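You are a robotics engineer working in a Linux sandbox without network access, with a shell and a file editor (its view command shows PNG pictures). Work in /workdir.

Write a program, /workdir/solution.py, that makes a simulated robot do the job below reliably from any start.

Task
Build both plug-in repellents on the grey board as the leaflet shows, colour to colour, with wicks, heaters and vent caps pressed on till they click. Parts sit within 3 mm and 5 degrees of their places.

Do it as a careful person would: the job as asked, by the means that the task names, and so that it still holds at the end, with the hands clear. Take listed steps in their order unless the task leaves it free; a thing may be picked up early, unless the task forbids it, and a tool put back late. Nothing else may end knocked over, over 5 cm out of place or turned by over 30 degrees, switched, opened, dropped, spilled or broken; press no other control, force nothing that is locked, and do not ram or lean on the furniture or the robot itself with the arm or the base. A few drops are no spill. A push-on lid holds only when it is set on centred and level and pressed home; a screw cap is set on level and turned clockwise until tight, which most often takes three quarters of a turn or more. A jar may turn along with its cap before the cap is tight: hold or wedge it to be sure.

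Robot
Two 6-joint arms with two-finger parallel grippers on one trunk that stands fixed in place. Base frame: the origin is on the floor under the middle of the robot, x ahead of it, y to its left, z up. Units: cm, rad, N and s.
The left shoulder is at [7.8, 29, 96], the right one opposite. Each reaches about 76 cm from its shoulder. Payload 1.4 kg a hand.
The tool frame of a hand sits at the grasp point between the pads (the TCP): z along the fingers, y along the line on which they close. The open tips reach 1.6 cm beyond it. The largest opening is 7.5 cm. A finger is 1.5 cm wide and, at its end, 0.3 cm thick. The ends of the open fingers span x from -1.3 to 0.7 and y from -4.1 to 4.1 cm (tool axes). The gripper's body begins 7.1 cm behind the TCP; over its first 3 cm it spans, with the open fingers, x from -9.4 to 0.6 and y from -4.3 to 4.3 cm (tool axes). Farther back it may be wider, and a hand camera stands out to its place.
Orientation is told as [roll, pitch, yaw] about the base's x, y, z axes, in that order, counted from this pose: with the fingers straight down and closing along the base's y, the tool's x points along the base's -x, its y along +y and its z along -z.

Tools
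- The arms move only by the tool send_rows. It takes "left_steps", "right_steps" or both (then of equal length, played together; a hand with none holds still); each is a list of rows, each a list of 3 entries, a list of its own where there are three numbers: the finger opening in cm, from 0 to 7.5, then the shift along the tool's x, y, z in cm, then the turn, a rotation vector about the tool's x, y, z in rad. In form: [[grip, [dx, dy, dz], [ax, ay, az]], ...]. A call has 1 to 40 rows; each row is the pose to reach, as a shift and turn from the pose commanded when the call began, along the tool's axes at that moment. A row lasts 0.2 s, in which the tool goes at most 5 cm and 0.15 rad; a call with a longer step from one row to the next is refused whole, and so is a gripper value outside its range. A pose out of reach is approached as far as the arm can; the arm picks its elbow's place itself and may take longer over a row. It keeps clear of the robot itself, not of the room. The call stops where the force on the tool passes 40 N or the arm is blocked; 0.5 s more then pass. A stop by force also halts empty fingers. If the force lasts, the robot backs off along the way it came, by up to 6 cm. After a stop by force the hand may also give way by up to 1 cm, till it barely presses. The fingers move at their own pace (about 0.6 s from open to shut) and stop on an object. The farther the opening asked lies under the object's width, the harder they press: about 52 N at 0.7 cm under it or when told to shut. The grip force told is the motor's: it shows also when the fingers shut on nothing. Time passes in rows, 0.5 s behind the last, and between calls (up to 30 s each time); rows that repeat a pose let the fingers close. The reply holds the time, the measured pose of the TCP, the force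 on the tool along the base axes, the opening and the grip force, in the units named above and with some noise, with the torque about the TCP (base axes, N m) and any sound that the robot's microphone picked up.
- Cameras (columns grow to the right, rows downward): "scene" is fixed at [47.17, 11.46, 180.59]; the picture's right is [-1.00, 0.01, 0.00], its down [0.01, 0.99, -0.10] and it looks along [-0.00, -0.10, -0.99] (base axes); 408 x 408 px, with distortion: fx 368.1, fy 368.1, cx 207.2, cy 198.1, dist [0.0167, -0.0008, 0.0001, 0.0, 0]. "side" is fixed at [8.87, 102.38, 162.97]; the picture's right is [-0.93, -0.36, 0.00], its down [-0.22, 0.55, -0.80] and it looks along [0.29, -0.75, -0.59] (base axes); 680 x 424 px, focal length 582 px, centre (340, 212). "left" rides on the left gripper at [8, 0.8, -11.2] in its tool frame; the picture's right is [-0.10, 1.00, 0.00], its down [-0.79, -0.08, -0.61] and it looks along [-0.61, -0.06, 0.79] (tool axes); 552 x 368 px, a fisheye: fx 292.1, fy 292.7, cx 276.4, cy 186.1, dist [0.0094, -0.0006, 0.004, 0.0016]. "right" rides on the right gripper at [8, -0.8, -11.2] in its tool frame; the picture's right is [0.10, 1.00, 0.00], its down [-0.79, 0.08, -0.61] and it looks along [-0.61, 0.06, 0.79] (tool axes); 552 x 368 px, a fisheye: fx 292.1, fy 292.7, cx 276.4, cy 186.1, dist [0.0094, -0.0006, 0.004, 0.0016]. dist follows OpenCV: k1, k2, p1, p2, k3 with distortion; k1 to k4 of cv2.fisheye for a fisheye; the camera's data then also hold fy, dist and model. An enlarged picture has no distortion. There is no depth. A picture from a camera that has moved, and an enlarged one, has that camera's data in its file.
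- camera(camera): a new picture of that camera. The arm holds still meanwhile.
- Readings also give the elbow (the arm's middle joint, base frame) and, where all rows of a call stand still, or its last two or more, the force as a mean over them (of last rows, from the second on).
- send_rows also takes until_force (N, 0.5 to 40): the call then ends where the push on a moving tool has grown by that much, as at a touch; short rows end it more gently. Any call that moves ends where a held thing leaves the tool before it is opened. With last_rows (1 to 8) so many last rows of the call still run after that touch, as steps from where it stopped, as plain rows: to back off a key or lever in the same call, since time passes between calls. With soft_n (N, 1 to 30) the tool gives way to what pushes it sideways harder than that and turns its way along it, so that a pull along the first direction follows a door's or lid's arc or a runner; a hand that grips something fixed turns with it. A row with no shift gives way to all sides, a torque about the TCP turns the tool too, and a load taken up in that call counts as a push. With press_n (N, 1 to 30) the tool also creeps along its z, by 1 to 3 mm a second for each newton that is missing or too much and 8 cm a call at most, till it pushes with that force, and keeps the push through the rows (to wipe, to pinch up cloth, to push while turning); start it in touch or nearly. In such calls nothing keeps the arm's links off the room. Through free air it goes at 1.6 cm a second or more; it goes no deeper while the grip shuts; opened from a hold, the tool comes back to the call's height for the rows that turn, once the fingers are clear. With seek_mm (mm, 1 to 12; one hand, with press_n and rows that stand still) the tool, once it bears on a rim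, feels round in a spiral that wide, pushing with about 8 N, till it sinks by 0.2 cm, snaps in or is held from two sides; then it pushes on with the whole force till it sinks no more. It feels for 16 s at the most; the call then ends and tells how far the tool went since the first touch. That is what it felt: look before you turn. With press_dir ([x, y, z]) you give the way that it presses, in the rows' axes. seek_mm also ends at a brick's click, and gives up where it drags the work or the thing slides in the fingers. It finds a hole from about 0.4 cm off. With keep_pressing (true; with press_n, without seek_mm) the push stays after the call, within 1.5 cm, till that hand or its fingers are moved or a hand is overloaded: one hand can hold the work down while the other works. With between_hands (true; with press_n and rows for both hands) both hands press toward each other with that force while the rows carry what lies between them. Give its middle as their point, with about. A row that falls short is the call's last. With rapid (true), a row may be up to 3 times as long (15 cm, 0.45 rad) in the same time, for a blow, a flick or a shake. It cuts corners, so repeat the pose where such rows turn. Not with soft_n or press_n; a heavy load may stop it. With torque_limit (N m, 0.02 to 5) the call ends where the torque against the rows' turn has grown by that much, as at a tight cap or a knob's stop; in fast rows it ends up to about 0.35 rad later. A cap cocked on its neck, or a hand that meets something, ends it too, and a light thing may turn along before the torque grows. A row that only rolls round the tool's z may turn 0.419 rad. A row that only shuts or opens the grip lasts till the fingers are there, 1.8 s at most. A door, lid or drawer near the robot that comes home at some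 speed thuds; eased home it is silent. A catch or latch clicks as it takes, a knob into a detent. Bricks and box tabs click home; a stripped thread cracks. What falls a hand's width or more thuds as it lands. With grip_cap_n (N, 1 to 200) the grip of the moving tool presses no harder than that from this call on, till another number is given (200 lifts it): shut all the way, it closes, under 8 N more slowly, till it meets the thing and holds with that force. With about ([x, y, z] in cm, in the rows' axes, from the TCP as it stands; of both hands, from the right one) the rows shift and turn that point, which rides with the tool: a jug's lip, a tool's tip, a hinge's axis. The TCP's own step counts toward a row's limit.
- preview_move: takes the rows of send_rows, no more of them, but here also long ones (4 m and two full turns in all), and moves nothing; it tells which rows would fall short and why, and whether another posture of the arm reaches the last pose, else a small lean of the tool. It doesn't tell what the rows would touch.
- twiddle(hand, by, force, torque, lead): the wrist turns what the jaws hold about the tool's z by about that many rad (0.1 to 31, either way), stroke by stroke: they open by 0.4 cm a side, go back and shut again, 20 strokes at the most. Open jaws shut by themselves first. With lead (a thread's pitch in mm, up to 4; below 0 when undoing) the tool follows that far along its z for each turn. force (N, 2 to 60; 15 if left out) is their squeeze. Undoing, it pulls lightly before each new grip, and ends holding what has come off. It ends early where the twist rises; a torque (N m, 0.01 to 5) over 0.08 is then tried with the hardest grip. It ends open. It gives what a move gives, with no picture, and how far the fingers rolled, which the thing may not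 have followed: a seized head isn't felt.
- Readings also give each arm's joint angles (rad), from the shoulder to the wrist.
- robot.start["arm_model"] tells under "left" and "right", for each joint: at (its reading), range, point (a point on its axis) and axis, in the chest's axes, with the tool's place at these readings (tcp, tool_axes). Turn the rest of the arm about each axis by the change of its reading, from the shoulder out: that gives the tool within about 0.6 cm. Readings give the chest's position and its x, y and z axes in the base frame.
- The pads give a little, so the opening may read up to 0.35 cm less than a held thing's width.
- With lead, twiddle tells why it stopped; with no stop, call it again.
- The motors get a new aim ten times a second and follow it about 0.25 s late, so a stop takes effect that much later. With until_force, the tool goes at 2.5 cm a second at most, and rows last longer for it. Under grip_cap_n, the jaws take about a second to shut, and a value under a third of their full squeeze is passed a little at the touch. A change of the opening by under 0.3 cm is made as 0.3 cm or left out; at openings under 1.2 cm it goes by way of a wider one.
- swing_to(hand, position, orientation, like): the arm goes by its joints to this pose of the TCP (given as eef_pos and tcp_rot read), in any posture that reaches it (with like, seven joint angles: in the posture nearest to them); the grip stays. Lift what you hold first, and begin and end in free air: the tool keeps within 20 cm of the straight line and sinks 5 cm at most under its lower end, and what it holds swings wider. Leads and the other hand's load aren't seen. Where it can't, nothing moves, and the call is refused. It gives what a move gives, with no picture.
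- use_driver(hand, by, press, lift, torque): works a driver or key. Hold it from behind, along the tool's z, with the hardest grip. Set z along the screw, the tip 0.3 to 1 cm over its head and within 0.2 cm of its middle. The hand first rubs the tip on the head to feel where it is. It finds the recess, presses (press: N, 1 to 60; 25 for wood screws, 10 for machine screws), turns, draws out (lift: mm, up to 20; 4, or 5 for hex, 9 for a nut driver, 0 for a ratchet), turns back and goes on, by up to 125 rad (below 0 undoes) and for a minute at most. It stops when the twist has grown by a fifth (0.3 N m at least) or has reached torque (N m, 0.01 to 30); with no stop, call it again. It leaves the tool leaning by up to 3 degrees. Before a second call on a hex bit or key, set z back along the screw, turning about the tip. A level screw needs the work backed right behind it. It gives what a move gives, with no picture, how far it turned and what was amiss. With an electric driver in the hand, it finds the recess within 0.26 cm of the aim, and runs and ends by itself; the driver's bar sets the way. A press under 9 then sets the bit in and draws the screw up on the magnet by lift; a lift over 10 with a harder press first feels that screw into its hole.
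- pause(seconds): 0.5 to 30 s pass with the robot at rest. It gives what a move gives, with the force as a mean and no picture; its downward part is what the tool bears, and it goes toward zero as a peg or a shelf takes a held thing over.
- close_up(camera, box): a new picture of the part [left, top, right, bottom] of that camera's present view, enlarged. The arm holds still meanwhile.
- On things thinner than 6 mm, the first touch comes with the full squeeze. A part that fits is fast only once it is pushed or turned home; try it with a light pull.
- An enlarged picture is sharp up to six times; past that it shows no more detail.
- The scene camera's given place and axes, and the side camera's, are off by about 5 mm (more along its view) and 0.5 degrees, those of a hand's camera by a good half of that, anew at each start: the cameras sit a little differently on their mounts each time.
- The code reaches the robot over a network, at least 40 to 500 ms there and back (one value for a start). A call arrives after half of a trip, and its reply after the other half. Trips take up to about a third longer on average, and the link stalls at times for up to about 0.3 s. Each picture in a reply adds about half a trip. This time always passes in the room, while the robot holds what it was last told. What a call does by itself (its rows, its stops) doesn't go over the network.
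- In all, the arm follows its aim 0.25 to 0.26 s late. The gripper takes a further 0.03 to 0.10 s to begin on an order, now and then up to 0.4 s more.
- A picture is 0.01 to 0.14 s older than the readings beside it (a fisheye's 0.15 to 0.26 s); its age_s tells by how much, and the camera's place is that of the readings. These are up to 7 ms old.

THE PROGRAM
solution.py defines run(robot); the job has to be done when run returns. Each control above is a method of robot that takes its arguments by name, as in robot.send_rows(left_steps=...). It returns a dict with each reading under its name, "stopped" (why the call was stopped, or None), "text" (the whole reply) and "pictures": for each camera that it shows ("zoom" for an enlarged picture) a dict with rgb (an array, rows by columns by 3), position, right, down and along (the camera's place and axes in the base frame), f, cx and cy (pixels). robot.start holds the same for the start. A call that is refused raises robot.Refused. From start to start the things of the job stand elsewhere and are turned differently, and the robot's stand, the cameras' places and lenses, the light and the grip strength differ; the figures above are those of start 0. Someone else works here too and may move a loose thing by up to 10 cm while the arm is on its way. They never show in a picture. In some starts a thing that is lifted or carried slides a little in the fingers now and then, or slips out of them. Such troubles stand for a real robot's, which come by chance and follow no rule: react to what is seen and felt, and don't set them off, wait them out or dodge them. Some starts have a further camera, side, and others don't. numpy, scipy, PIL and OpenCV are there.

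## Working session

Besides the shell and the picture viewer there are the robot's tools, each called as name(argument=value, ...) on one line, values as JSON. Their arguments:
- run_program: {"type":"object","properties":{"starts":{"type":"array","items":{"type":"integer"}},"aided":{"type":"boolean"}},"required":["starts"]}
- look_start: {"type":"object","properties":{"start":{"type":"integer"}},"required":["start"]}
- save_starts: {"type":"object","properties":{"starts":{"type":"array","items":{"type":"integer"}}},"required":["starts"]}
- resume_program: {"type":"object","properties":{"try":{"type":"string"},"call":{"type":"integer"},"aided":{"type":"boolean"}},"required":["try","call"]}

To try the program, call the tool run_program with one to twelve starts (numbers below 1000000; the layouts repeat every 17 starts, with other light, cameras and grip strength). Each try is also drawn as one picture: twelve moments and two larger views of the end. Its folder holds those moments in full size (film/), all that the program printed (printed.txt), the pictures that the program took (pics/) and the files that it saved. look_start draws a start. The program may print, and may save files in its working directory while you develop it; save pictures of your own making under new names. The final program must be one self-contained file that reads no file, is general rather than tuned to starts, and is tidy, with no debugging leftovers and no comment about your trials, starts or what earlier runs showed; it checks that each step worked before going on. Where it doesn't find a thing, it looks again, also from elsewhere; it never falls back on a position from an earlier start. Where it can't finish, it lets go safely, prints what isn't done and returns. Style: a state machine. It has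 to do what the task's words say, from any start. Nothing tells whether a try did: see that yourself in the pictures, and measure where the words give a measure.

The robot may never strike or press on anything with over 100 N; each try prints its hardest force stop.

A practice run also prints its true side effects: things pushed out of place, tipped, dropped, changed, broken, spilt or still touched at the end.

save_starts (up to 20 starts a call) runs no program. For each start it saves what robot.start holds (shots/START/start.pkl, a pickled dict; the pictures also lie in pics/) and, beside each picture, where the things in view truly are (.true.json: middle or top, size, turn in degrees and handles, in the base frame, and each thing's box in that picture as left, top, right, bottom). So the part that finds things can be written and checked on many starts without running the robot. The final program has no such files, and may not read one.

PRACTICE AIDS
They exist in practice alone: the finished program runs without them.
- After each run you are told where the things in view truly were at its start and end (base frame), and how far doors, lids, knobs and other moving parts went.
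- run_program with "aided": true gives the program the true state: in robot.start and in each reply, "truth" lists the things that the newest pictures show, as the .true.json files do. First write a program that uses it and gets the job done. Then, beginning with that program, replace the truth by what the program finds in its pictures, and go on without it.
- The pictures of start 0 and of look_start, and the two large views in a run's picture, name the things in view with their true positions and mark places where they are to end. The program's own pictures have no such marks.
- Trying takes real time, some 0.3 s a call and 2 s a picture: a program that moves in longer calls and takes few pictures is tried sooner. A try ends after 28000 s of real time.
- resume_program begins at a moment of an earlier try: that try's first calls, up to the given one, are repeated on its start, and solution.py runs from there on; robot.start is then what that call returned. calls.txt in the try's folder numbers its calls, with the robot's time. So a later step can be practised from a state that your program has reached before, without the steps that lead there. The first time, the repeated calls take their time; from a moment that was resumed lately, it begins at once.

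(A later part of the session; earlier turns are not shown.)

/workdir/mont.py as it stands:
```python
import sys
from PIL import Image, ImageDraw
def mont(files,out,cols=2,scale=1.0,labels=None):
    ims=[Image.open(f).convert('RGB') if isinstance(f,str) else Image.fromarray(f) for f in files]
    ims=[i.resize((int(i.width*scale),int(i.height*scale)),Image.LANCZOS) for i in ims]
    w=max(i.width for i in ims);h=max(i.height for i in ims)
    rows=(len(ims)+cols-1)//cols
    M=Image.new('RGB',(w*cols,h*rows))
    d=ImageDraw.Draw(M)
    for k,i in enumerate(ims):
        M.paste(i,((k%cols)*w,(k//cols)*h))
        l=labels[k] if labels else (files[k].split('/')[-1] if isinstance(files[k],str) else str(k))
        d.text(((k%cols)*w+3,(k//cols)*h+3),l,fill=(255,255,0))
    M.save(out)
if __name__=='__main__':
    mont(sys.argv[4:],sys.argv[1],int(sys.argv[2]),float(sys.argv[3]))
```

View /workdir/v/a.png

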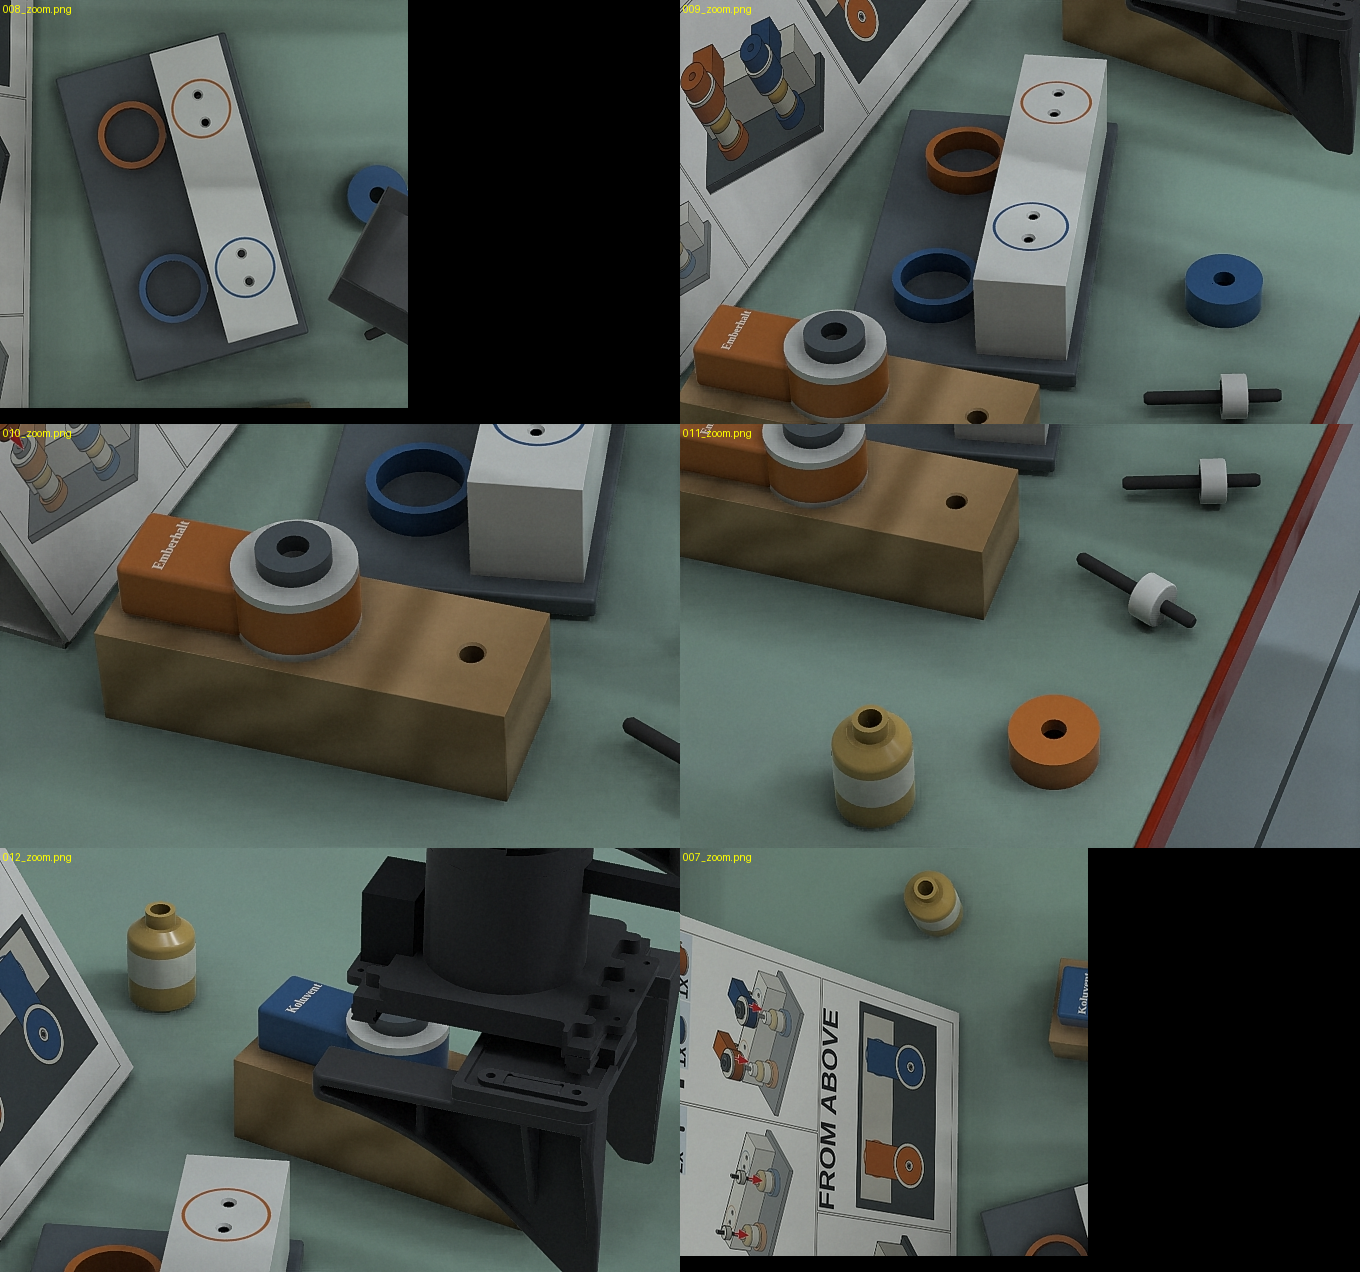

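```bash
cd /workdir; python3 mont.py v/a.png 4 1 $(for s in 0 1 2 3 4 5 6 7 8 9 10 11 12 13 14 15; do cp shots/$s/pics/000_scene.png v/s$s.png; echo v/s$s.png; done)
```

```text
(no output)
```

View /workdir/v/a.png

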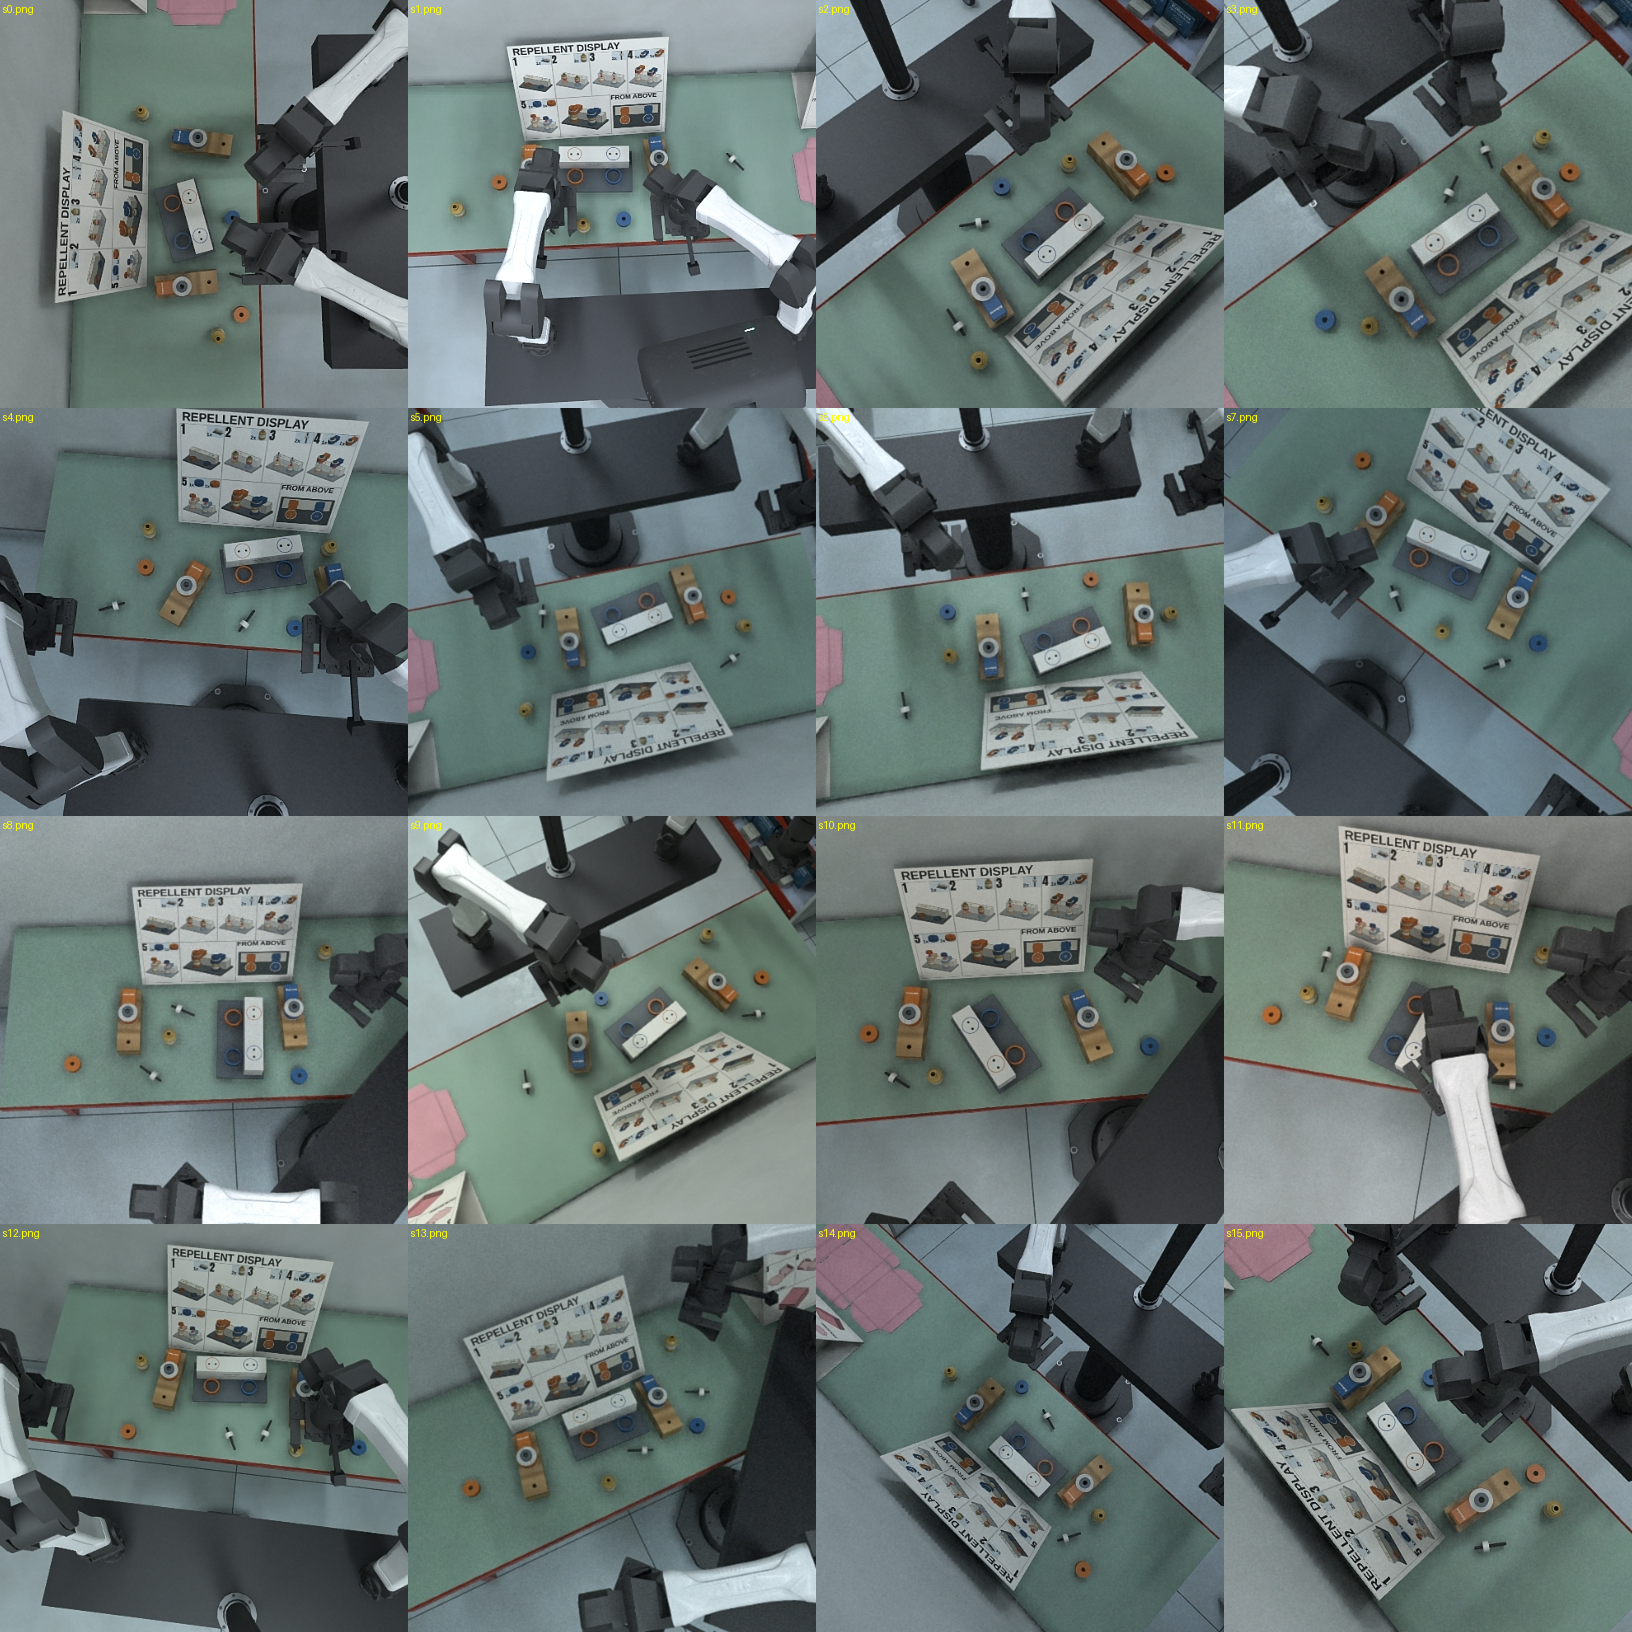

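```bash
cd /workdir; cat > solution.py <<'EOF'
def run(robot):
    for b in [[80,55,130,105],[125,55,175,105],[175,50,225,100],[220,50,275,105],[90,110,145,165],[140,110,205,175],[200,105,270,175]]:
        r=robot.close_up(camera='scene',box=b)
EOF
```

```text
(no output)
```

run_program(starts=[10])

```text
start 10: the program ran to its end; ended at 2 s after 7 calls; force stops 0; side effects: none; picture: runs/003_start10/film.png
truly, at the start (base frame, cm): repellent board middle [51.3, 12.4, 77.2], turned -16.0 degrees; refill bottle middle [56.5, 28.0, 76.7], turned 113.0 degrees; refill bottle middle [42.9, -30.4, 76.7], turned -34.0 degrees; wick plug middle [63.2, 34.5, 75.1], turned -173.0 degrees; orange heater middle [71.2, 19.5, 79.7], turned -142.0 degrees; orange vent cap middle [76.3, 30.8, 74.8], turned 162.0 degrees; wick plug middle [33.8, -19.5, 75.1], turned 98.0 degrees; blue heater middle [39.6, -6.1, 79.7], turned -119.0 degrees; blue vent cap middle [22.1, -10.8, 74.8], turned 58.0 degrees; parts block middle [36.8, -4.5, 76.3], turned -119.0 degrees; pink gift box lid flap middle [10.0, -31.5, 74.1], turned to 0.0 degrees (shut 90.0, open 0.0); leaflet middle [68.2, -8.7, 87.3], turned -136.0 degrees; pink gift box lid middle [3.7, -37.7, 74.1], turned to 0.0 degrees (shut 90.0, open 0.0); pink gift box right lid wing middle [11.2, -44.8, 74.1], turned to 0.0 degrees (shut 90.0, open 0.0)
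truly, at the end (base frame, cm): repellent board middle [51.3, 12.4, 77.2], turned -16.0 degrees; refill bottle middle [56.5, 28.0, 76.7], turned 113.0 degrees; refill bottle middle [42.9, -30.4, 76.7], turned -34.0 degrees; wick plug middle [63.2, 34.5, 75.1], turned -173.0 degrees; orange heater middle [71.2, 19.5, 79.7], turned -142.0 degrees; orange vent cap middle [76.3, 30.8, 74.8], turned 162.0 degrees; wick plug middle [33.8, -19.5, 75.1], turned 98.0 degrees; blue heater middle [39.6, -6.1, 79.7], turned -119.0 degrees; blue vent cap middle [22.1, -10.8, 74.8], turned 58.0 degrees; parts block middle [36.8, -4.5, 76.3], turned -119.0 degrees; pink gift box lid flap middle [10.0, -31.5, 74.1], turned to 0.0 degrees (shut 90.0, open 0.0); leaflet middle [68.2, -8.7, 87.3], turned -136.0 degrees; pink gift box lid middle [3.7, -37.7, 74.1], turned to 0.0 degrees (shut 90.0, open 0.0); pink gift box right lid wing middle [11.2, -44.8, 74.1], turned to 0.0 degrees (shut 90.0, open 0.0)
truly, parts that move: pink gift box lid flap turns from 90 (shut) to 0 (open) degrees: 0 at the start, 0 to 0 on the way, 0 at the end; pink gift box lid turns from 90 (shut) to 0 (open) degrees: 0 at the start, 0 to 0 on the way, 0 at the end; pink gift box right lid wing turns from 90 (shut) to 0 (open) degrees: 0 at the start, 0 to 0 on the way, 0 at the end
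```

```bash
cd /workdir; P=$(ls -d runs/*start10 | tail -1)/pics; python3 mont.py v/a.png 3 1.3 $P/00[1-7]_zoom.png
```

```text
(no output)
```

View /workdir/v/a.png

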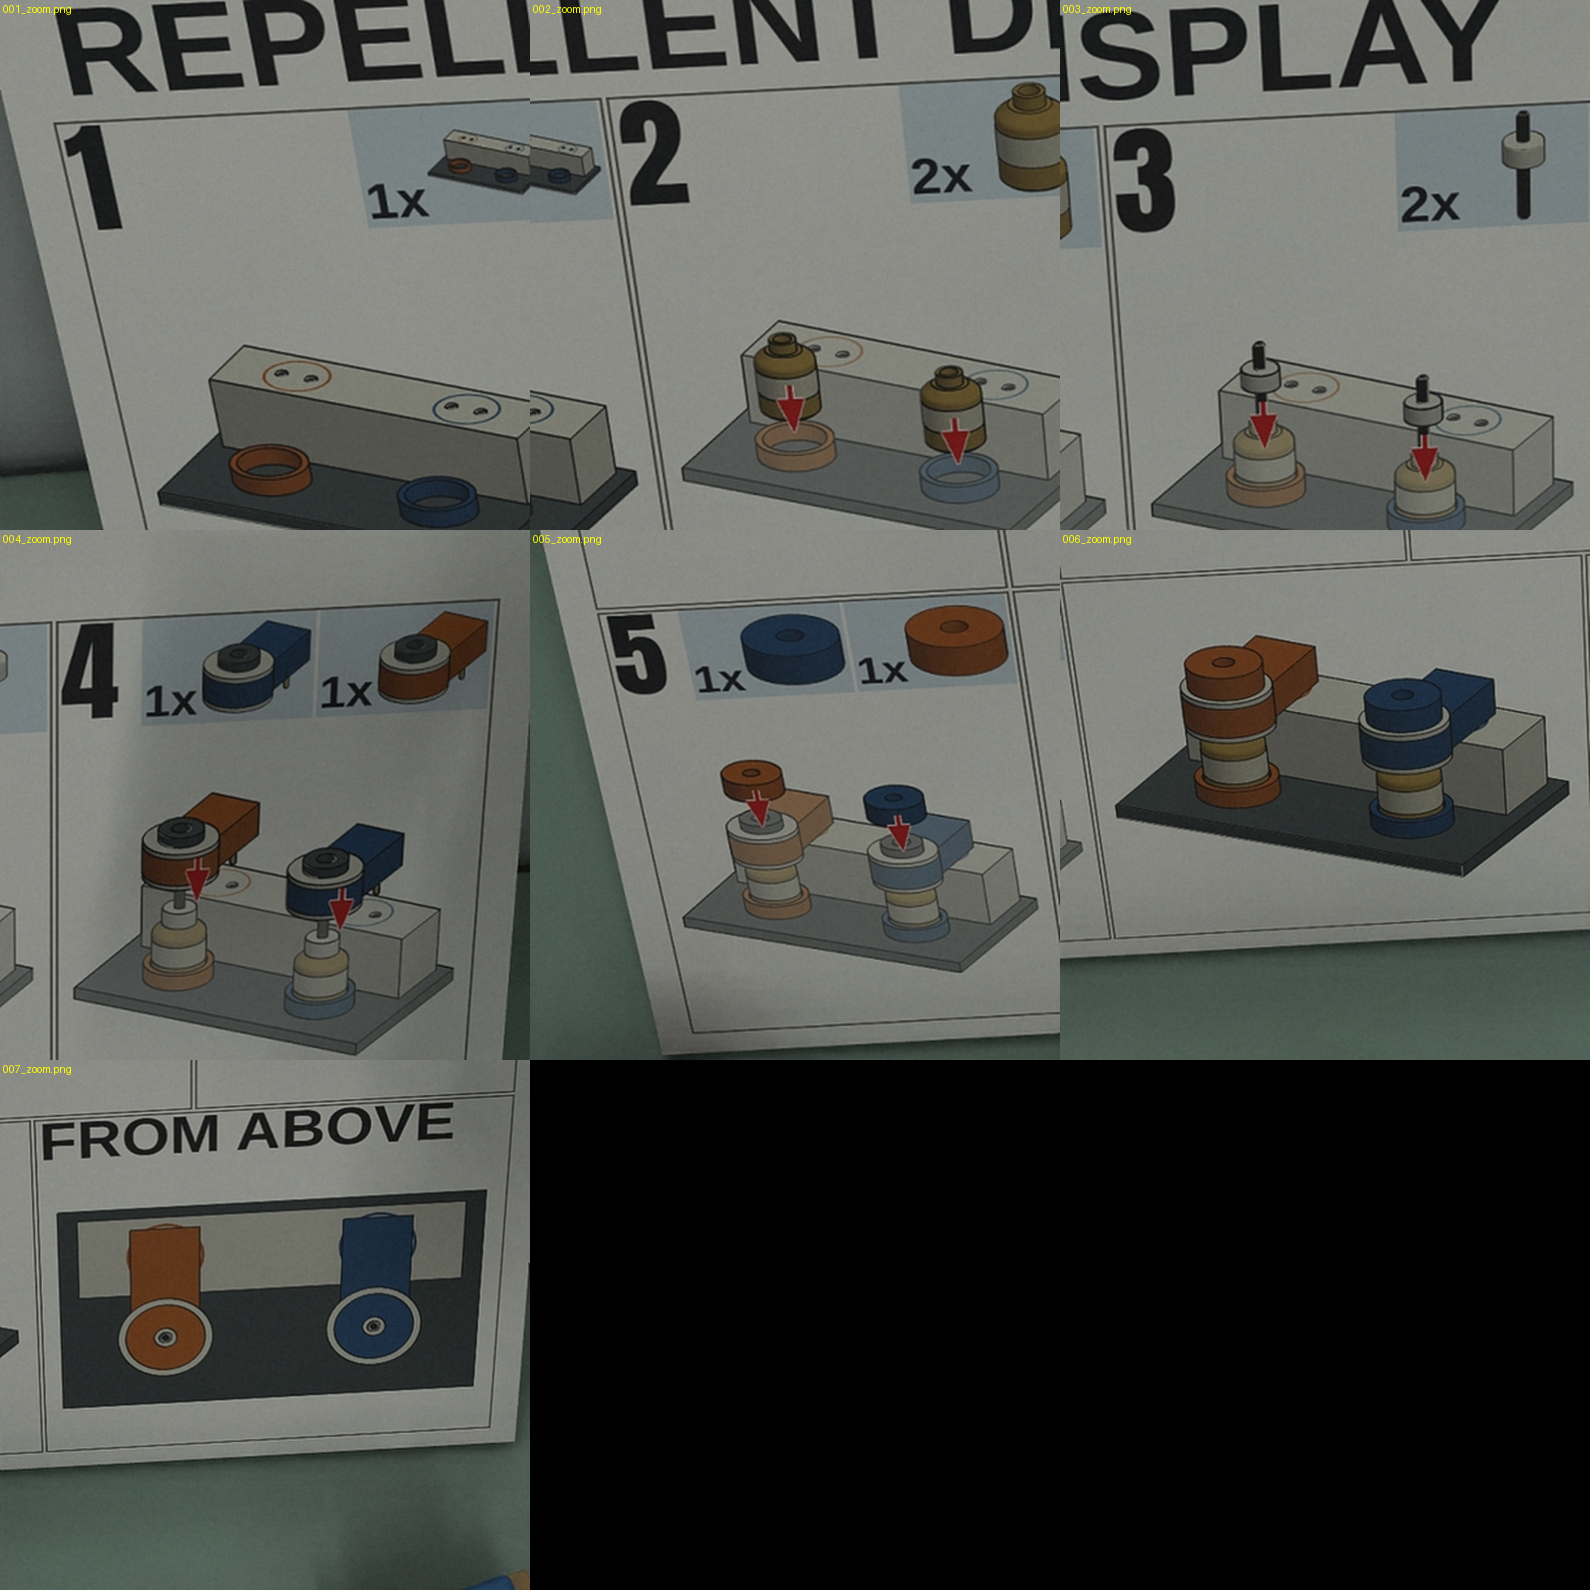

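```bash
cd /workdir
cat > solution.py <<'EOF'
import numpy as np, time
def run(robot):
    print([a for a in dir(robot) if not a.startswith('__')])
    t=time.time()
    r=robot.send_rows(left_steps=[[7.5,[0,2*i,-1*i],[0,0,0]] for i in range(1,6)])
    print(time.time()-t, r.keys(), r['pictures'].keys()); print(r['text'])
    t=time.time()
    r=robot.pause(seconds=0.5); print(time.time()-t, r['text'])
    r=robot.preview_move(left_steps=[[7.5,[-50,0,0],[0,0,0]]]); print(r)
    t=time.time()
    r=robot.camera(camera='left'); print(time.time()-t, r.keys(), r['text'])
    t=time.time()
    r=robot.close_up(camera='left',box=[176,120,376,253]); print(time.time()-t, r.keys(), r['text'], {k:v for k,v in r['pictures']['zoom'].items() if k!='rgb'})
    r=robot.swing_to(hand='right',position=[25,-45,100],orientation=[0,0,0]); print(r['text'])
    for k in range(12):
        r=robot.send_rows(left_steps=[[7.5,[0,0.1,0],[0,0,0]]]); print(r['left_eef_pos'],r['left_tcp_rot'],r['left_joint angles'],r['left_wrist_force'])
    for k in range(12):
        r=robot.send_rows(left_steps=[[7.5,[0,-0.1,0],[0,0,0]]]); print(r['left_eef_pos'],r['left_tcp_rot'],r['left_joint angles'],r['left_wrist_force'])
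    for k in range(12):
        r=robot.send_rows(left_steps=[[7.5,[-0.2,0,0],[0,0,0]]]); print(r['left_eef_pos'],r['left_tcp_rot'],r['left_joint angles'],r['left_wrist_force'])
    for k in range(12):
        r=robot.send_rows(left_steps=[[7.5,[0.2,0,0],[0,0,0]]]); print(r['left_eef_pos'],r['left_tcp_rot'],r['left_joint angles'],r['left_wrist_force'])
    for g in [0,2,4]:
        r=robot.send_rows(left_steps=[[g,[0,0,0],[0,0,0]]]); print(r['text'])
        robot.camera(camera='left')
    r=robot.close_up(camera='side',box=[250,50,500,250])
    print(robot.start.get('truth'))
EOF
```

```text
(no output)
```

run_program(starts=[0])

```text
start 0: the program ran to its end; ended at 55 s after 61 calls; force stops 0; side effects: none; picture: runs/004_start0/film.png
truly, at the start (base frame, cm): repellent board middle [53.1, 6.1, 77.2], turned 105.0 degrees; refill bottle middle [43.9, 37.7, 76.7], turned -81.0 degrees; refill bottle middle [65.3, -25.0, 76.7], turned -135.0 degrees; wick plug middle [37.1, 22.2, 75.1], turned -18.0 degrees; orange heater middle [55.6, 24.0, 79.7], turned -84.0 degrees; orange vent cap middle [37.3, 32.3, 74.8], turned -55.0 degrees; wick plug middle [37.1, 14.0, 75.1], turned 23.0 degrees; blue heater middle [51.2, -16.5, 79.7], turned -98.0 degrees; blue vent cap middle [39.3, 5.6, 74.8], turned 43.0 degrees; parts block middle [48.0, -16.0, 76.3], turned -98.0 degrees; parts block middle [52.4, 23.7, 76.3], turned -84.0 degrees
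truly, at the end (base frame, cm): repellent board middle [53.1, 6.1, 77.2], turned 105.0 degrees; refill bottle middle [43.9, 37.7, 76.7], turned -81.0 degrees; refill bottle middle [65.3, -25.0, 76.7], turned -135.0 degrees; wick plug middle [37.1, 22.2, 75.1], turned -18.0 degrees; orange heater middle [55.6, 24.0, 79.7], turned -84.0 degrees; orange vent cap middle [37.3, 32.3, 74.8], turned -55.0 degrees; wick plug middle [37.1, 14.0, 75.1], turned 23.0 degrees; blue heater middle [51.2, -16.5, 79.7], turned -98.0 degrees; blue vent cap middle [39.3, 5.6, 74.8], turned 43.0 degrees; parts block middle [52.4, 23.7, 76.3], turned -84.0 degrees; pink gift box left lid wing middle [39.0, -63.8, 74.1], turned to 0.0 degrees (shut 90.0, open 0.0); pink gift box lid flap middle [49.3, -55.2, 74.1], turned to 0.0 degrees (shut 90.0, open 0.0); pink gift box lid middle [49.3, -64.0, 74.1], turned to 0.0 degrees (shut 90.0, open 0.0); pink gift box left back ear middle [38.0, -73.4, 74.1], turned to 0.0 degrees (shut 90.0, open 0.0); parts block middle [48.0, -16.0, 76.3], turned -98.0 degrees
truly, parts that move: pink gift box left lid wing turns from 90 (shut) to 0 (open) degrees: 0 at the start, 0 to 0 on the way, 0 at the end; pink gift box lid flap turns from 90 (shut) to 0 (open) degrees: 0 at the start, 0 to 0 on the way, 0 at the end; pink gift box lid turns from 90 (shut) to 0 (open) degrees: 0 at the start, 0 to 0 on the way, 0 at the end; pink gift box left back ear turns from 90 (shut) to 0 (open) degrees: 0 at the start, 0 to 0 on the way, 0 at the end
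, 24.24, 102.72]
left_tcp_rot: [-0.007, 0.004, -0.005]
left_wrist_force: [0.2, 0.2, 0.0]
left_mean force: [0.1, -0.04, -0.1]
left_wrist_torque: [0.01, 0.06, -0.01]
left_finger_gap: 0.0
left_grip_force: 36.3
left_joint angles: [0.195, 0.093, 0.0, 1.541, 1.51, 1.564, 0.19]
left_elbow: [10.39, 29.1, 122.29]
right_eef_pos: [25.0, -45.12, 100.03]
right_tcp_rot: [-0.009, 0.002, -0.005]
right_wrist_force: [0.9, 0.1, -1.0]
right_mean force: [0.33, 0.11, -0.04]
right_wrist_torque: [0.0, -0.02, 0.0]
right_finger_gap: 7.49
right_grip_force: 0.1
right_joint angles: [-0.569, 0.024, 0.0, 1.721, 1.393, 1.58, -0.564]
right_elbow: [8.22, -31.39, 122.39]
left joints allow a turn about the tool's z of: [2.443, -1.92]
chest position: [0.01, 0.01, 96.0]
chest axes: [[1.0, 0.0, 0.0], [0.0, 1.0, 0.0], [0.0, 0.0, 1.0]]
clock: 52.8
left_eef_pos: [30.23, 24.18, 102.7]
left_tcp_rot: [-0.007, 0.003, -0.009]
left_wrist_force: [-0.8, -0.1, -0.2]
left_mean force: [0.04, -0.03, -0.11]
left_wrist_torque: [0.03, 0.0, 0.0]
left_finger_gap: 1.99
left_grip_force: 0.0
left_joint angles: [0.199, 0.093, 0.0, 1.541, 1.51, 1.564, 0.19]
left_elbow: [10.39, 29.1, 122.29]
right_eef_pos: [25.0, -45.13, 100.03]
right_tcp_rot: [-0.009, 0.002, -0.005]
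right_wrist_force: [0.4, 0.1, -0.4]
right_mean force: [-0.24, 0.06, -0.14]
right_wrist_torque: [-0.01, -0.02, -0.01]
right_finger_gap: 7.49
right_grip_force: 0.1
right_joint angles: [-0.569, 0.024, 0.0, 1.721, 1.393, 1.58, -0.564]
right_elbow: [8.22, -31.39, 122.39]
left joints allow a turn about the tool's z of: [2.443, -1.92]
chest position: [0.01, 0.01, 96.0]
chest axes: [[1.0, 0.0, 0.0], [0.0, 1.0, 0.0], [0.0, 0.0, 1.0]]
clock: 54.2
left_eef_pos: [30.23, 24.19, 102.71]
left_tcp_rot: [-0.007, 0.003, -0.009]
left_wrist_force: [0.8, 0.2, 0.4]
left_mean force: [0.18, 0.19, -0.08]
left_wrist_torque: [-0.01, 0.02, 0.0]
left_finger_gap: 3.99
left_grip_force: 0.0
left_joint angles: [0.197, 0.093, 0.0, 1.541, 1.51, 1.564, 0.19]
left_elbow: [10.39, 29.1, 122.29]
right_eef_pos: [25.0, -45.12, 100.03]
right_tcp_rot: [-0.009, 0.002, -0.005]
right_wrist_force: [-0.8, 0.0, -0.2]
right_mean force: [-0.19, 0.07, -0.14]
right_wrist_torque: [-0.01, 0.02, 0.01]
right_finger_gap: 7.49
right_grip_force: 0.0
right_joint angles: [-0.569, 0.024, 0.0, 1.721, 1.393, 1.58, -0.564]
right_elbow: [8.22, -31.39, 122.39]
left joints allow a turn about the tool's z of: [2.443, -1.92]
chest position: [0.01, 0.01, 96.0]
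chest axes: [[1.0, 0.0, 0.0], [0.0, 1.0, 0.0], [0.0, 0.0, 1.0]]
None
```

```bash
cd /workdir; grep -v -E '^(right_|chest|left_elbow|left_grip|left_finger|left_wrist_torque)' runs/004_start0/printed.txt | cut -c1-600 | head -100; ls runs/004_start0/pics | head -30
```

```text
['Refused', '_answer', '_n', 'start']
3.5202322006225586 dict_keys(['stopped', 'text', 'clock', 'left_eef_pos', 'left_tcp_rot', 'left_wrist_force', 'left_wrist_torque', 'left_finger_gap', 'left_grip_force', 'left_joint angles', 'left_elbow', 'right_eef_pos', 'right_tcp_rot', 'right_wrist_force', 'right_wrist_torque', 'right_finger_gap', 'right_grip_force', 'right_joint angles', 'right_elbow', "left joints allow a turn about the tool's z of", 'chest position', 'chest axes', 'pictures']) dict_keys([])
clock: 1.7
left_eef_pos: [30.25, 24.2, 102.66]
left_tcp_rot: [-0.004, -0.001, 0.0]
left_wrist_force: [-0.7, 0.2, -1.1]
left_joint angles: [0.197, 0.089, 0.0, 1.546, 1.504, 1.567, 0.197]
left joints allow a turn about the tool's z of: [2.443, -1.92]
2.4137818813323975 clock: 2.9
left_eef_pos: [30.25, 24.2, 102.66]
left_tcp_rot: [-0.004, -0.001, 0.0]
left_wrist_force: [-0.6, -0.5, -1.0]
left_mean force: [-0.05, 0.05, -0.7]
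left_joint angles: [0.197, 0.089, 0.0, 1.545, 1.504, 1.567, 0.199]
{'stopped': None, 'text': 'left hand would fall short: row 1 (row 1: joint 4 at its end (1 is at the shoulder); short by 45.8 cm and 0.0 rad; no clear posture reaches the last pose from here)', 'left hand would fall short': 'row 1 (row 1: joint 4 at its end (1 is at the shoulder); short by 45.8 cm and 0.0 rad; no clear posture reaches the last pose from here)', 'pictures': {}}
1.734205722808838 dict_keys(['stopped', 'text', 'taken', 'pictures']) taken
1.8084797859191895 dict_keys(['stopped', 'text', '2.61 times; it has an f, cx and cy of its own', 'pictures']) 2.61 times; it has an f, cx and cy of its own {'position': array([ 22.22,  24.98, 113.81]), 'right': array([ 0.0978,  0.9952, -0.0038]), 'down': array([ 0.7864, -0.0749,  0.6131]), 'along': array([ 0.6098, -0.0629, -0.79  ]), 'f': 761.2, 'cx': 277.0, 'cy': 274.6, 'age_s': 0.211}
clock: 5.5
left_eef_pos: [30.25, 24.18, 102.68]
left_tcp_rot: [-0.004, -0.001, 0.0]
left_wrist_force: [-0.2, 0.2, -0.6]
left_joint angles: [0.199, 0.089, 0.0, 1.545, 1.504, 1.567, 0.197]
[30.23, 24.34, 102.67] [-0.004, -0.001, 0.0] [0.194, 0.087, 0.0, 1.548, 1.504, 1.567, 0.192] [0.9, -0.3, 0.2]
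[30.28, 24.45, 102.67] [-0.004, -0.001, 0.0] [0.19, 0.087, 0.0, 1.548, 1.504, 1.567, 0.188] [0.5, -0.4, -0.5]
[30.27, 24.45, 102.67] [-0.004, -0.001, 0.0] [0.19, 0.087, 0.0, 1.548, 1.504, 1.567, 0.188] [1.4, -0.4, -0.2]
[30.29, 24.54, 102.66] [-0.004, -0.001, 0.0] [0.187, 0.087, 0.0, 1.548, 1.504, 1.567, 0.185] [0.6, 0.2, 0.0]
[30.31, 24.67, 102.69] [-0.004, -0.001, 0.0] [0.182, 0.087, 0.0, 1.546, 1.506, 1.567, 0.182] [-0.6, -0.5, -0.9]
[30.25, 24.79, 102.67] [-0.004, 0.0, 0.0] [0.178, 0.086, 0.0, 1.55, 1.504, 1.567, 0.178] [1.6, -0.1, 0.3]
[30.25, 24.9, 102.64] [-0.004, 0.0, 0.0] [0.175, 0.086, 0.0, 1.552, 1.504, 1.567, 0.175] [-0.1, -0.9, 0.7]
[30.32, 24.93, 102.73] [-0.004, -0.001, 0.0] [0.173, 0.087, 0.0, 1.546, 1.506, 1.567, 0.173] [0.0, -0.4, -0.6]
[30.31, 25.05, 102.75] [-0.004, -0.001, 0.0] [0.169, 0.086, 0.0, 1.546, 1.506, 1.567, 0.169] [0.0, -0.4, 0.3]
[30.35, 25.19, 102.74] [-0.004, -0.001, 0.0] [0.164, 0.086, 0.0, 1.548, 1.506, 1.567, 0.166] [-1.6, 0.3, 0.5]
[30.28, 25.38, 102.71] [-0.004, 0.002, 0.0] [0.159, 0.084, 0.0, 1.55, 1.508, 1.567, 0.157] [-0.5, 0.4, -0.5]
[30.29, 25.38, 102.71] [-0.004, 0.0, 0.0] [0.159, 0.084, 0.0, 1.55, 1.508, 1.567, 0.157] [-0.2, -0.7, -0.1]
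[30.29, 25.38, 102.71] [-0.004, 0.0, 0.0] [0.159, 0.084, 0.0, 1.55, 1.508, 1.567, 0.157] [-0.4, -0.5, -0.1]
[30.28, 25.24, 102.71] [-0.003, 0.0, -0.005] [0.162, 0.084, 0.0, 1.55, 1.506, 1.567, 0.159] [0.1, 0.5, 0.1]
[30.27, 25.22, 102.71] [-0.003, 0.0, -0.005] [0.164, 0.084, 0.0, 1.55, 1.506, 1.567, 0.159] [0.0, 0.7, 0.3]
[30.26, 25.12, 102.7] [-0.004, 0.0, -0.009] [0.168, 0.084, 0.0, 1.55, 1.506, 1.567, 0.159] [0.2, 0.9, -0.5]
[30.2, 24.99, 102.62] [-0.004, 0.002, -0.01] [0.173, 0.084, 0.0, 1.555, 1.504, 1.567, 0.164] [1.0, -0.7, 0.5]
[30.25, 24.83, 102.7] [-0.004, -0.002, -0.009] [0.178, 0.086, 0.0, 1.55, 1.504, 1.567, 0.169] [-1.9, 0.6, -1.3]
[30.3, 24.83, 102.69] [-0.004, -0.002, -0.009] [0.178, 0.087, 0.0, 1.548, 1.504, 1.567, 0.169] [-1.1, -0.4, -0.1]
[30.29, 24.75, 102.7] [-0.004, -0.002, -0.009] [0.182, 0.087, 0.0, 1.548, 1.504, 1.567, 0.171] [-0.1, 0.9, -0.8]
[30.31, 24.6, 102.78] [-0.004, -0.003, -0.009] [0.185, 0.087, 0.0, 1.545, 1.506, 1.567, 0.176] [-0.6, 0.7, -0.5]
[30.3, 24.45, 102.75] [-0.004, -0.003, -0.01] [0.19, 0.087, 0.0, 1.545, 1.504, 1.567, 0.182] [0.1, 0.0, -0.4]
[30.3, 24.44, 102.75] [-0.004, -0.003, -0.01] [0.19, 0.087, 0.0, 1.545, 1.506, 1.567, 0.182] [-0.3, 0.0, 0.6]
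[30.27, 24.33, 102.75] [-0.004, -0.002, -0.01] [0.194, 0.087, 0.0, 1.545, 1.506, 1.567, 0.183] [-0.8, -0.4, -0.6]
[30.46, 24.34, 102.75] [-0.004, -0.003, -0.01] [0.194, 0.094, 0.0, 1.536, 1.506, 1.567, 0.183] [-0.4, 0.1, 0.0]
[30.68, 24.37, 102.76] [-0.005, -0.005, -0.007] [0.19, 0.101, 0.0, 1.529, 1.506, 1.567, 0.183] [-0.9, 0.5, -0.5]
[30.92, 24.31, 102.82] [-0.005, -0.005, -0.007] [0.192, 0.112, 0.0, 1.515, 1.51, 1.567, 0.183] [-0.8, -1.4, -0.6]
[31.18, 24.32, 102.81] [-0.005, -0.005, -0.005] [0.188, 0.12, 0.0, 1.504, 1.51, 1.567, 0.183] [-1.2, 0.4, -0.8]
[31.38, 24.3, 102.73] [-0.004, -0.003, -0.005] [0.188, 0.131, 0.0, 1.497, 1.51, 1.567, 0.183] [-2.3, -0.2, -0.8]
[31.58, 24.26, 102.7] [-0.005, -0.003, -0.005] [0.188, 0.138, 0.0, 1.489, 1.51, 1.567, 0.183] [-1.4, -0.8, -0.6]
[31.78, 24.25, 102.71] [-0.005, -0.003, -0.003] [0.187, 0.145, 0.0, 1.484, 1.51, 1.567, 0.183] [-1.8, -0.1, -0.4]
[31.91, 24.25, 102.67] [-0.005, -0.005, -0.002] [0.185, 0.148, 0.0, 1.478, 1.51, 1.567, 0.183] [-1.6, 0.1, -0.3]
[32.07, 24.22, 102.69] [-0.005, -0.005, -0.003] [0.187, 0.155, 0.0, 1.471, 1.51, 1.567, 0.183] [-1.3, 0.1, -1.6]
[32.33, 24.21, 102.68] [-0.005, -0.005, -0.002] [0.185, 0.166, 0.0, 1.459, 1.511, 1.567, 0.183] [-1.5, -0.3, -1.7]
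[32.47, 24.2, 102.61] [-0.005, -0.005, -0.002] [0.183, 0.169, 0.0, 1.456, 1.51, 1.567, 0.183] [-3.0, -0.4, -0.1]
[32.64, 24.19, 102.6] [-0.005, -0.005, 0.0] [0.183, 0.176, 0.0, 1.449, 1.511, 1.567, 0.183] [-1.2, -0.9, -1.3]
[32.64, 24.19, 102.6] [-0.005, -0.005, -0.002] [0.183, 0.176, 0.0, 1.449, 1.51, 1.567, 0.183] [0.7, -0.3, 0.5]
[32.43, 24.19, 102.68] [-0.003, -0.003, -0.002] [0.185, 0.171, 0.0, 1.452, 1.513, 1.567, 0.183] [0.7, -1.1, 0.5]
[32.15, 24.21, 102.72] [-0.005, -0.003, -0.003] [0.185, 0.161, 0.0, 1.463, 1.513, 1.567, 0.183] [0.6, -0.4, 0.3]
[31.93, 24.25, 102.67] [-0.003, -0.002, -0.004] [0.185, 0.152, 0.0, 1.475, 1.513, 1.567, 0.183] [2.2, 1.1, 1.2]
[31.7, 24.22, 102.62] [-0.004, 0.002, -0.005] [0.188, 0.147, 0.0, 1.484, 1.513, 1.567, 0.183] [1.5, 0.5, 0.9]
[31.42, 24.25, 102.61] [-0.004, 0.002, -0.005] [0.188, 0.138, 0.0, 1.494, 1.511, 1.567, 0.183] [0.3, 0.1, 0.1]
[31.29, 24.29, 102.63] [-0.004, 0.004, -0.005] [0.188, 0.133, 0.0, 1.501, 1.511, 1.567, 0.183] [-0.3, 0.1, -0.9]
[31.12, 24.35, 102.72] [-0.004, 0.0, -0.005] [0.188, 0.122, 0.0, 1.506, 1.511, 1.567, 0.183] [1.0, -0.2, -0.1]
[30.83, 24.34, 102.6] [-0.003, 0.003, -0.007] [0.19, 0.115, 0.0, 1.522, 1.508, 1.567, 0.183] [0.8, -0.2, 0.5]
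[30.61, 24.31, 102.65] [-0.003, 0.002, -0.009] [0.194, 0.105, 0.0, 1.529, 1.51, 1.567, 0.183] [0.3, 0.6, 0.8]
[30.42, 24.31, 102.66] [-0.004, 0.004, -0.011] [0.195, 0.099, 0.0, 1.536, 1.508, 1.567, 0.185] [0.6, 0.2, 0.6]
[30.27, 24.28, 102.73] [-0.004, 0.002, -0.011] [0.197, 0.093, 0.0, 1.541, 1.508, 1.567, 0.185] [0.9, 0.0, 1.6]
clock: 51.3
left_eef_pos: [30.25, 24.24, 102.72]
left_tcp_rot: [-0.007, 0.004, -0.005]
left_wrist_force: [0.2, 0.2, 0.0]
left_mean force: [0.1, -0.04, -0.1]
left_joint angles: [0.195, 0.093, 0.0, 1.541, 1.51, 1.564, 0.19]
left joints allow a turn about the tool's z of: [2.443, -1.92]
clock: 52.8
left_eef_pos: [30.23, 24.18, 102.7]
left_tcp_rot: [-0.007, 0.003, -0.009]
left_wrist_force: [-0.8, -0.1, -0.2]
left_mean force: [0.04, -0.03, -0.11]
left_joint angles: [0.199, 0.093, 0.0, 1.541, 1.51, 1.564, 0.19]
left joints allow a turn about the tool's z of: [2.443, -1.92]
clock: 54.2
left_eef_pos: [30.23, 24.19, 102.71]
left_tcp_rot: [-0.007, 0.003, -0.009]
left_wrist_force: [0.8, 0.2, 0.4]
left_mean force: [0.18, 0.19, -0.08]
left_joint angles: [0.197, 0.093, 0.0, 1.541, 1.51, 1.564, 0.19]
left joints allow a turn about the tool's z of: [2.443, -1.92]
None
000_left.json
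000_left.png
000_right.json
000_right.png
000_scene.json
000_scene.png
000_side.json
000_side.png
004_left.json
004_left.png
005_zoom.json
005_zoom.png
065_left.json
065_left.png
067_left.json
067_left.png
069_left.json
069_left.png
070_zoom.json
070_zoom.png
```

```bash
cd /workdir; P=runs/004_start0/pics; python3 mont.py v/a.png 2 1.2 $P/004_left.png $P/005_zoom.png $P/065_left.png $P/067_left.png $P/069_left.png $P/070_zoom.png; ls -l --time-style=full-iso runs/004_start0 runs/003_start10 | head -20
```

```text
runs/003_start10:
total 664
-rw-r--r-- 1 agent agent    119 1970-01-01 00:00:00.000000000 +0000 calls.txt
drwxr-xr-x 2 agent agent   4096 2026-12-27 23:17:33.729242959 +0000 film
-rw-r--r-- 1 agent agent 659591 1970-01-01 00:00:00.000000000 +0000 film.png
drwxr-xr-x 2 agent agent   4096 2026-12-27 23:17:19.633760491 +0000 pics
-rw-r--r-- 1 agent agent      0 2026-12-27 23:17:09.059030471 +0000 printed.txt
-rw-r--r-- 1 agent agent    199 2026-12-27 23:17:08.541138122 +0000 solution.py

runs/004_start0:
total 956
-rw-r--r-- 1 agent agent   1185 1970-01-01 00:00:00.000000000 +0000 calls.txt
drwxr-xr-x 2 agent agent   4096 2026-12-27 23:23:01.469254938 +0000 film
-rw-r--r-- 1 agent agent 947516 1970-01-01 00:00:00.000000000 +0000 film.png
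drwxr-xr-x 2 agent agent   4096 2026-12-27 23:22:46.277122782 +0000 pics
-rw-r--r-- 1 agent agent  11483 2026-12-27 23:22:46.285254383 +0000 printed.txt
-rw-r--r-- 1 agent agent   1741 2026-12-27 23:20:28.709071751 +0000 solution.py
```

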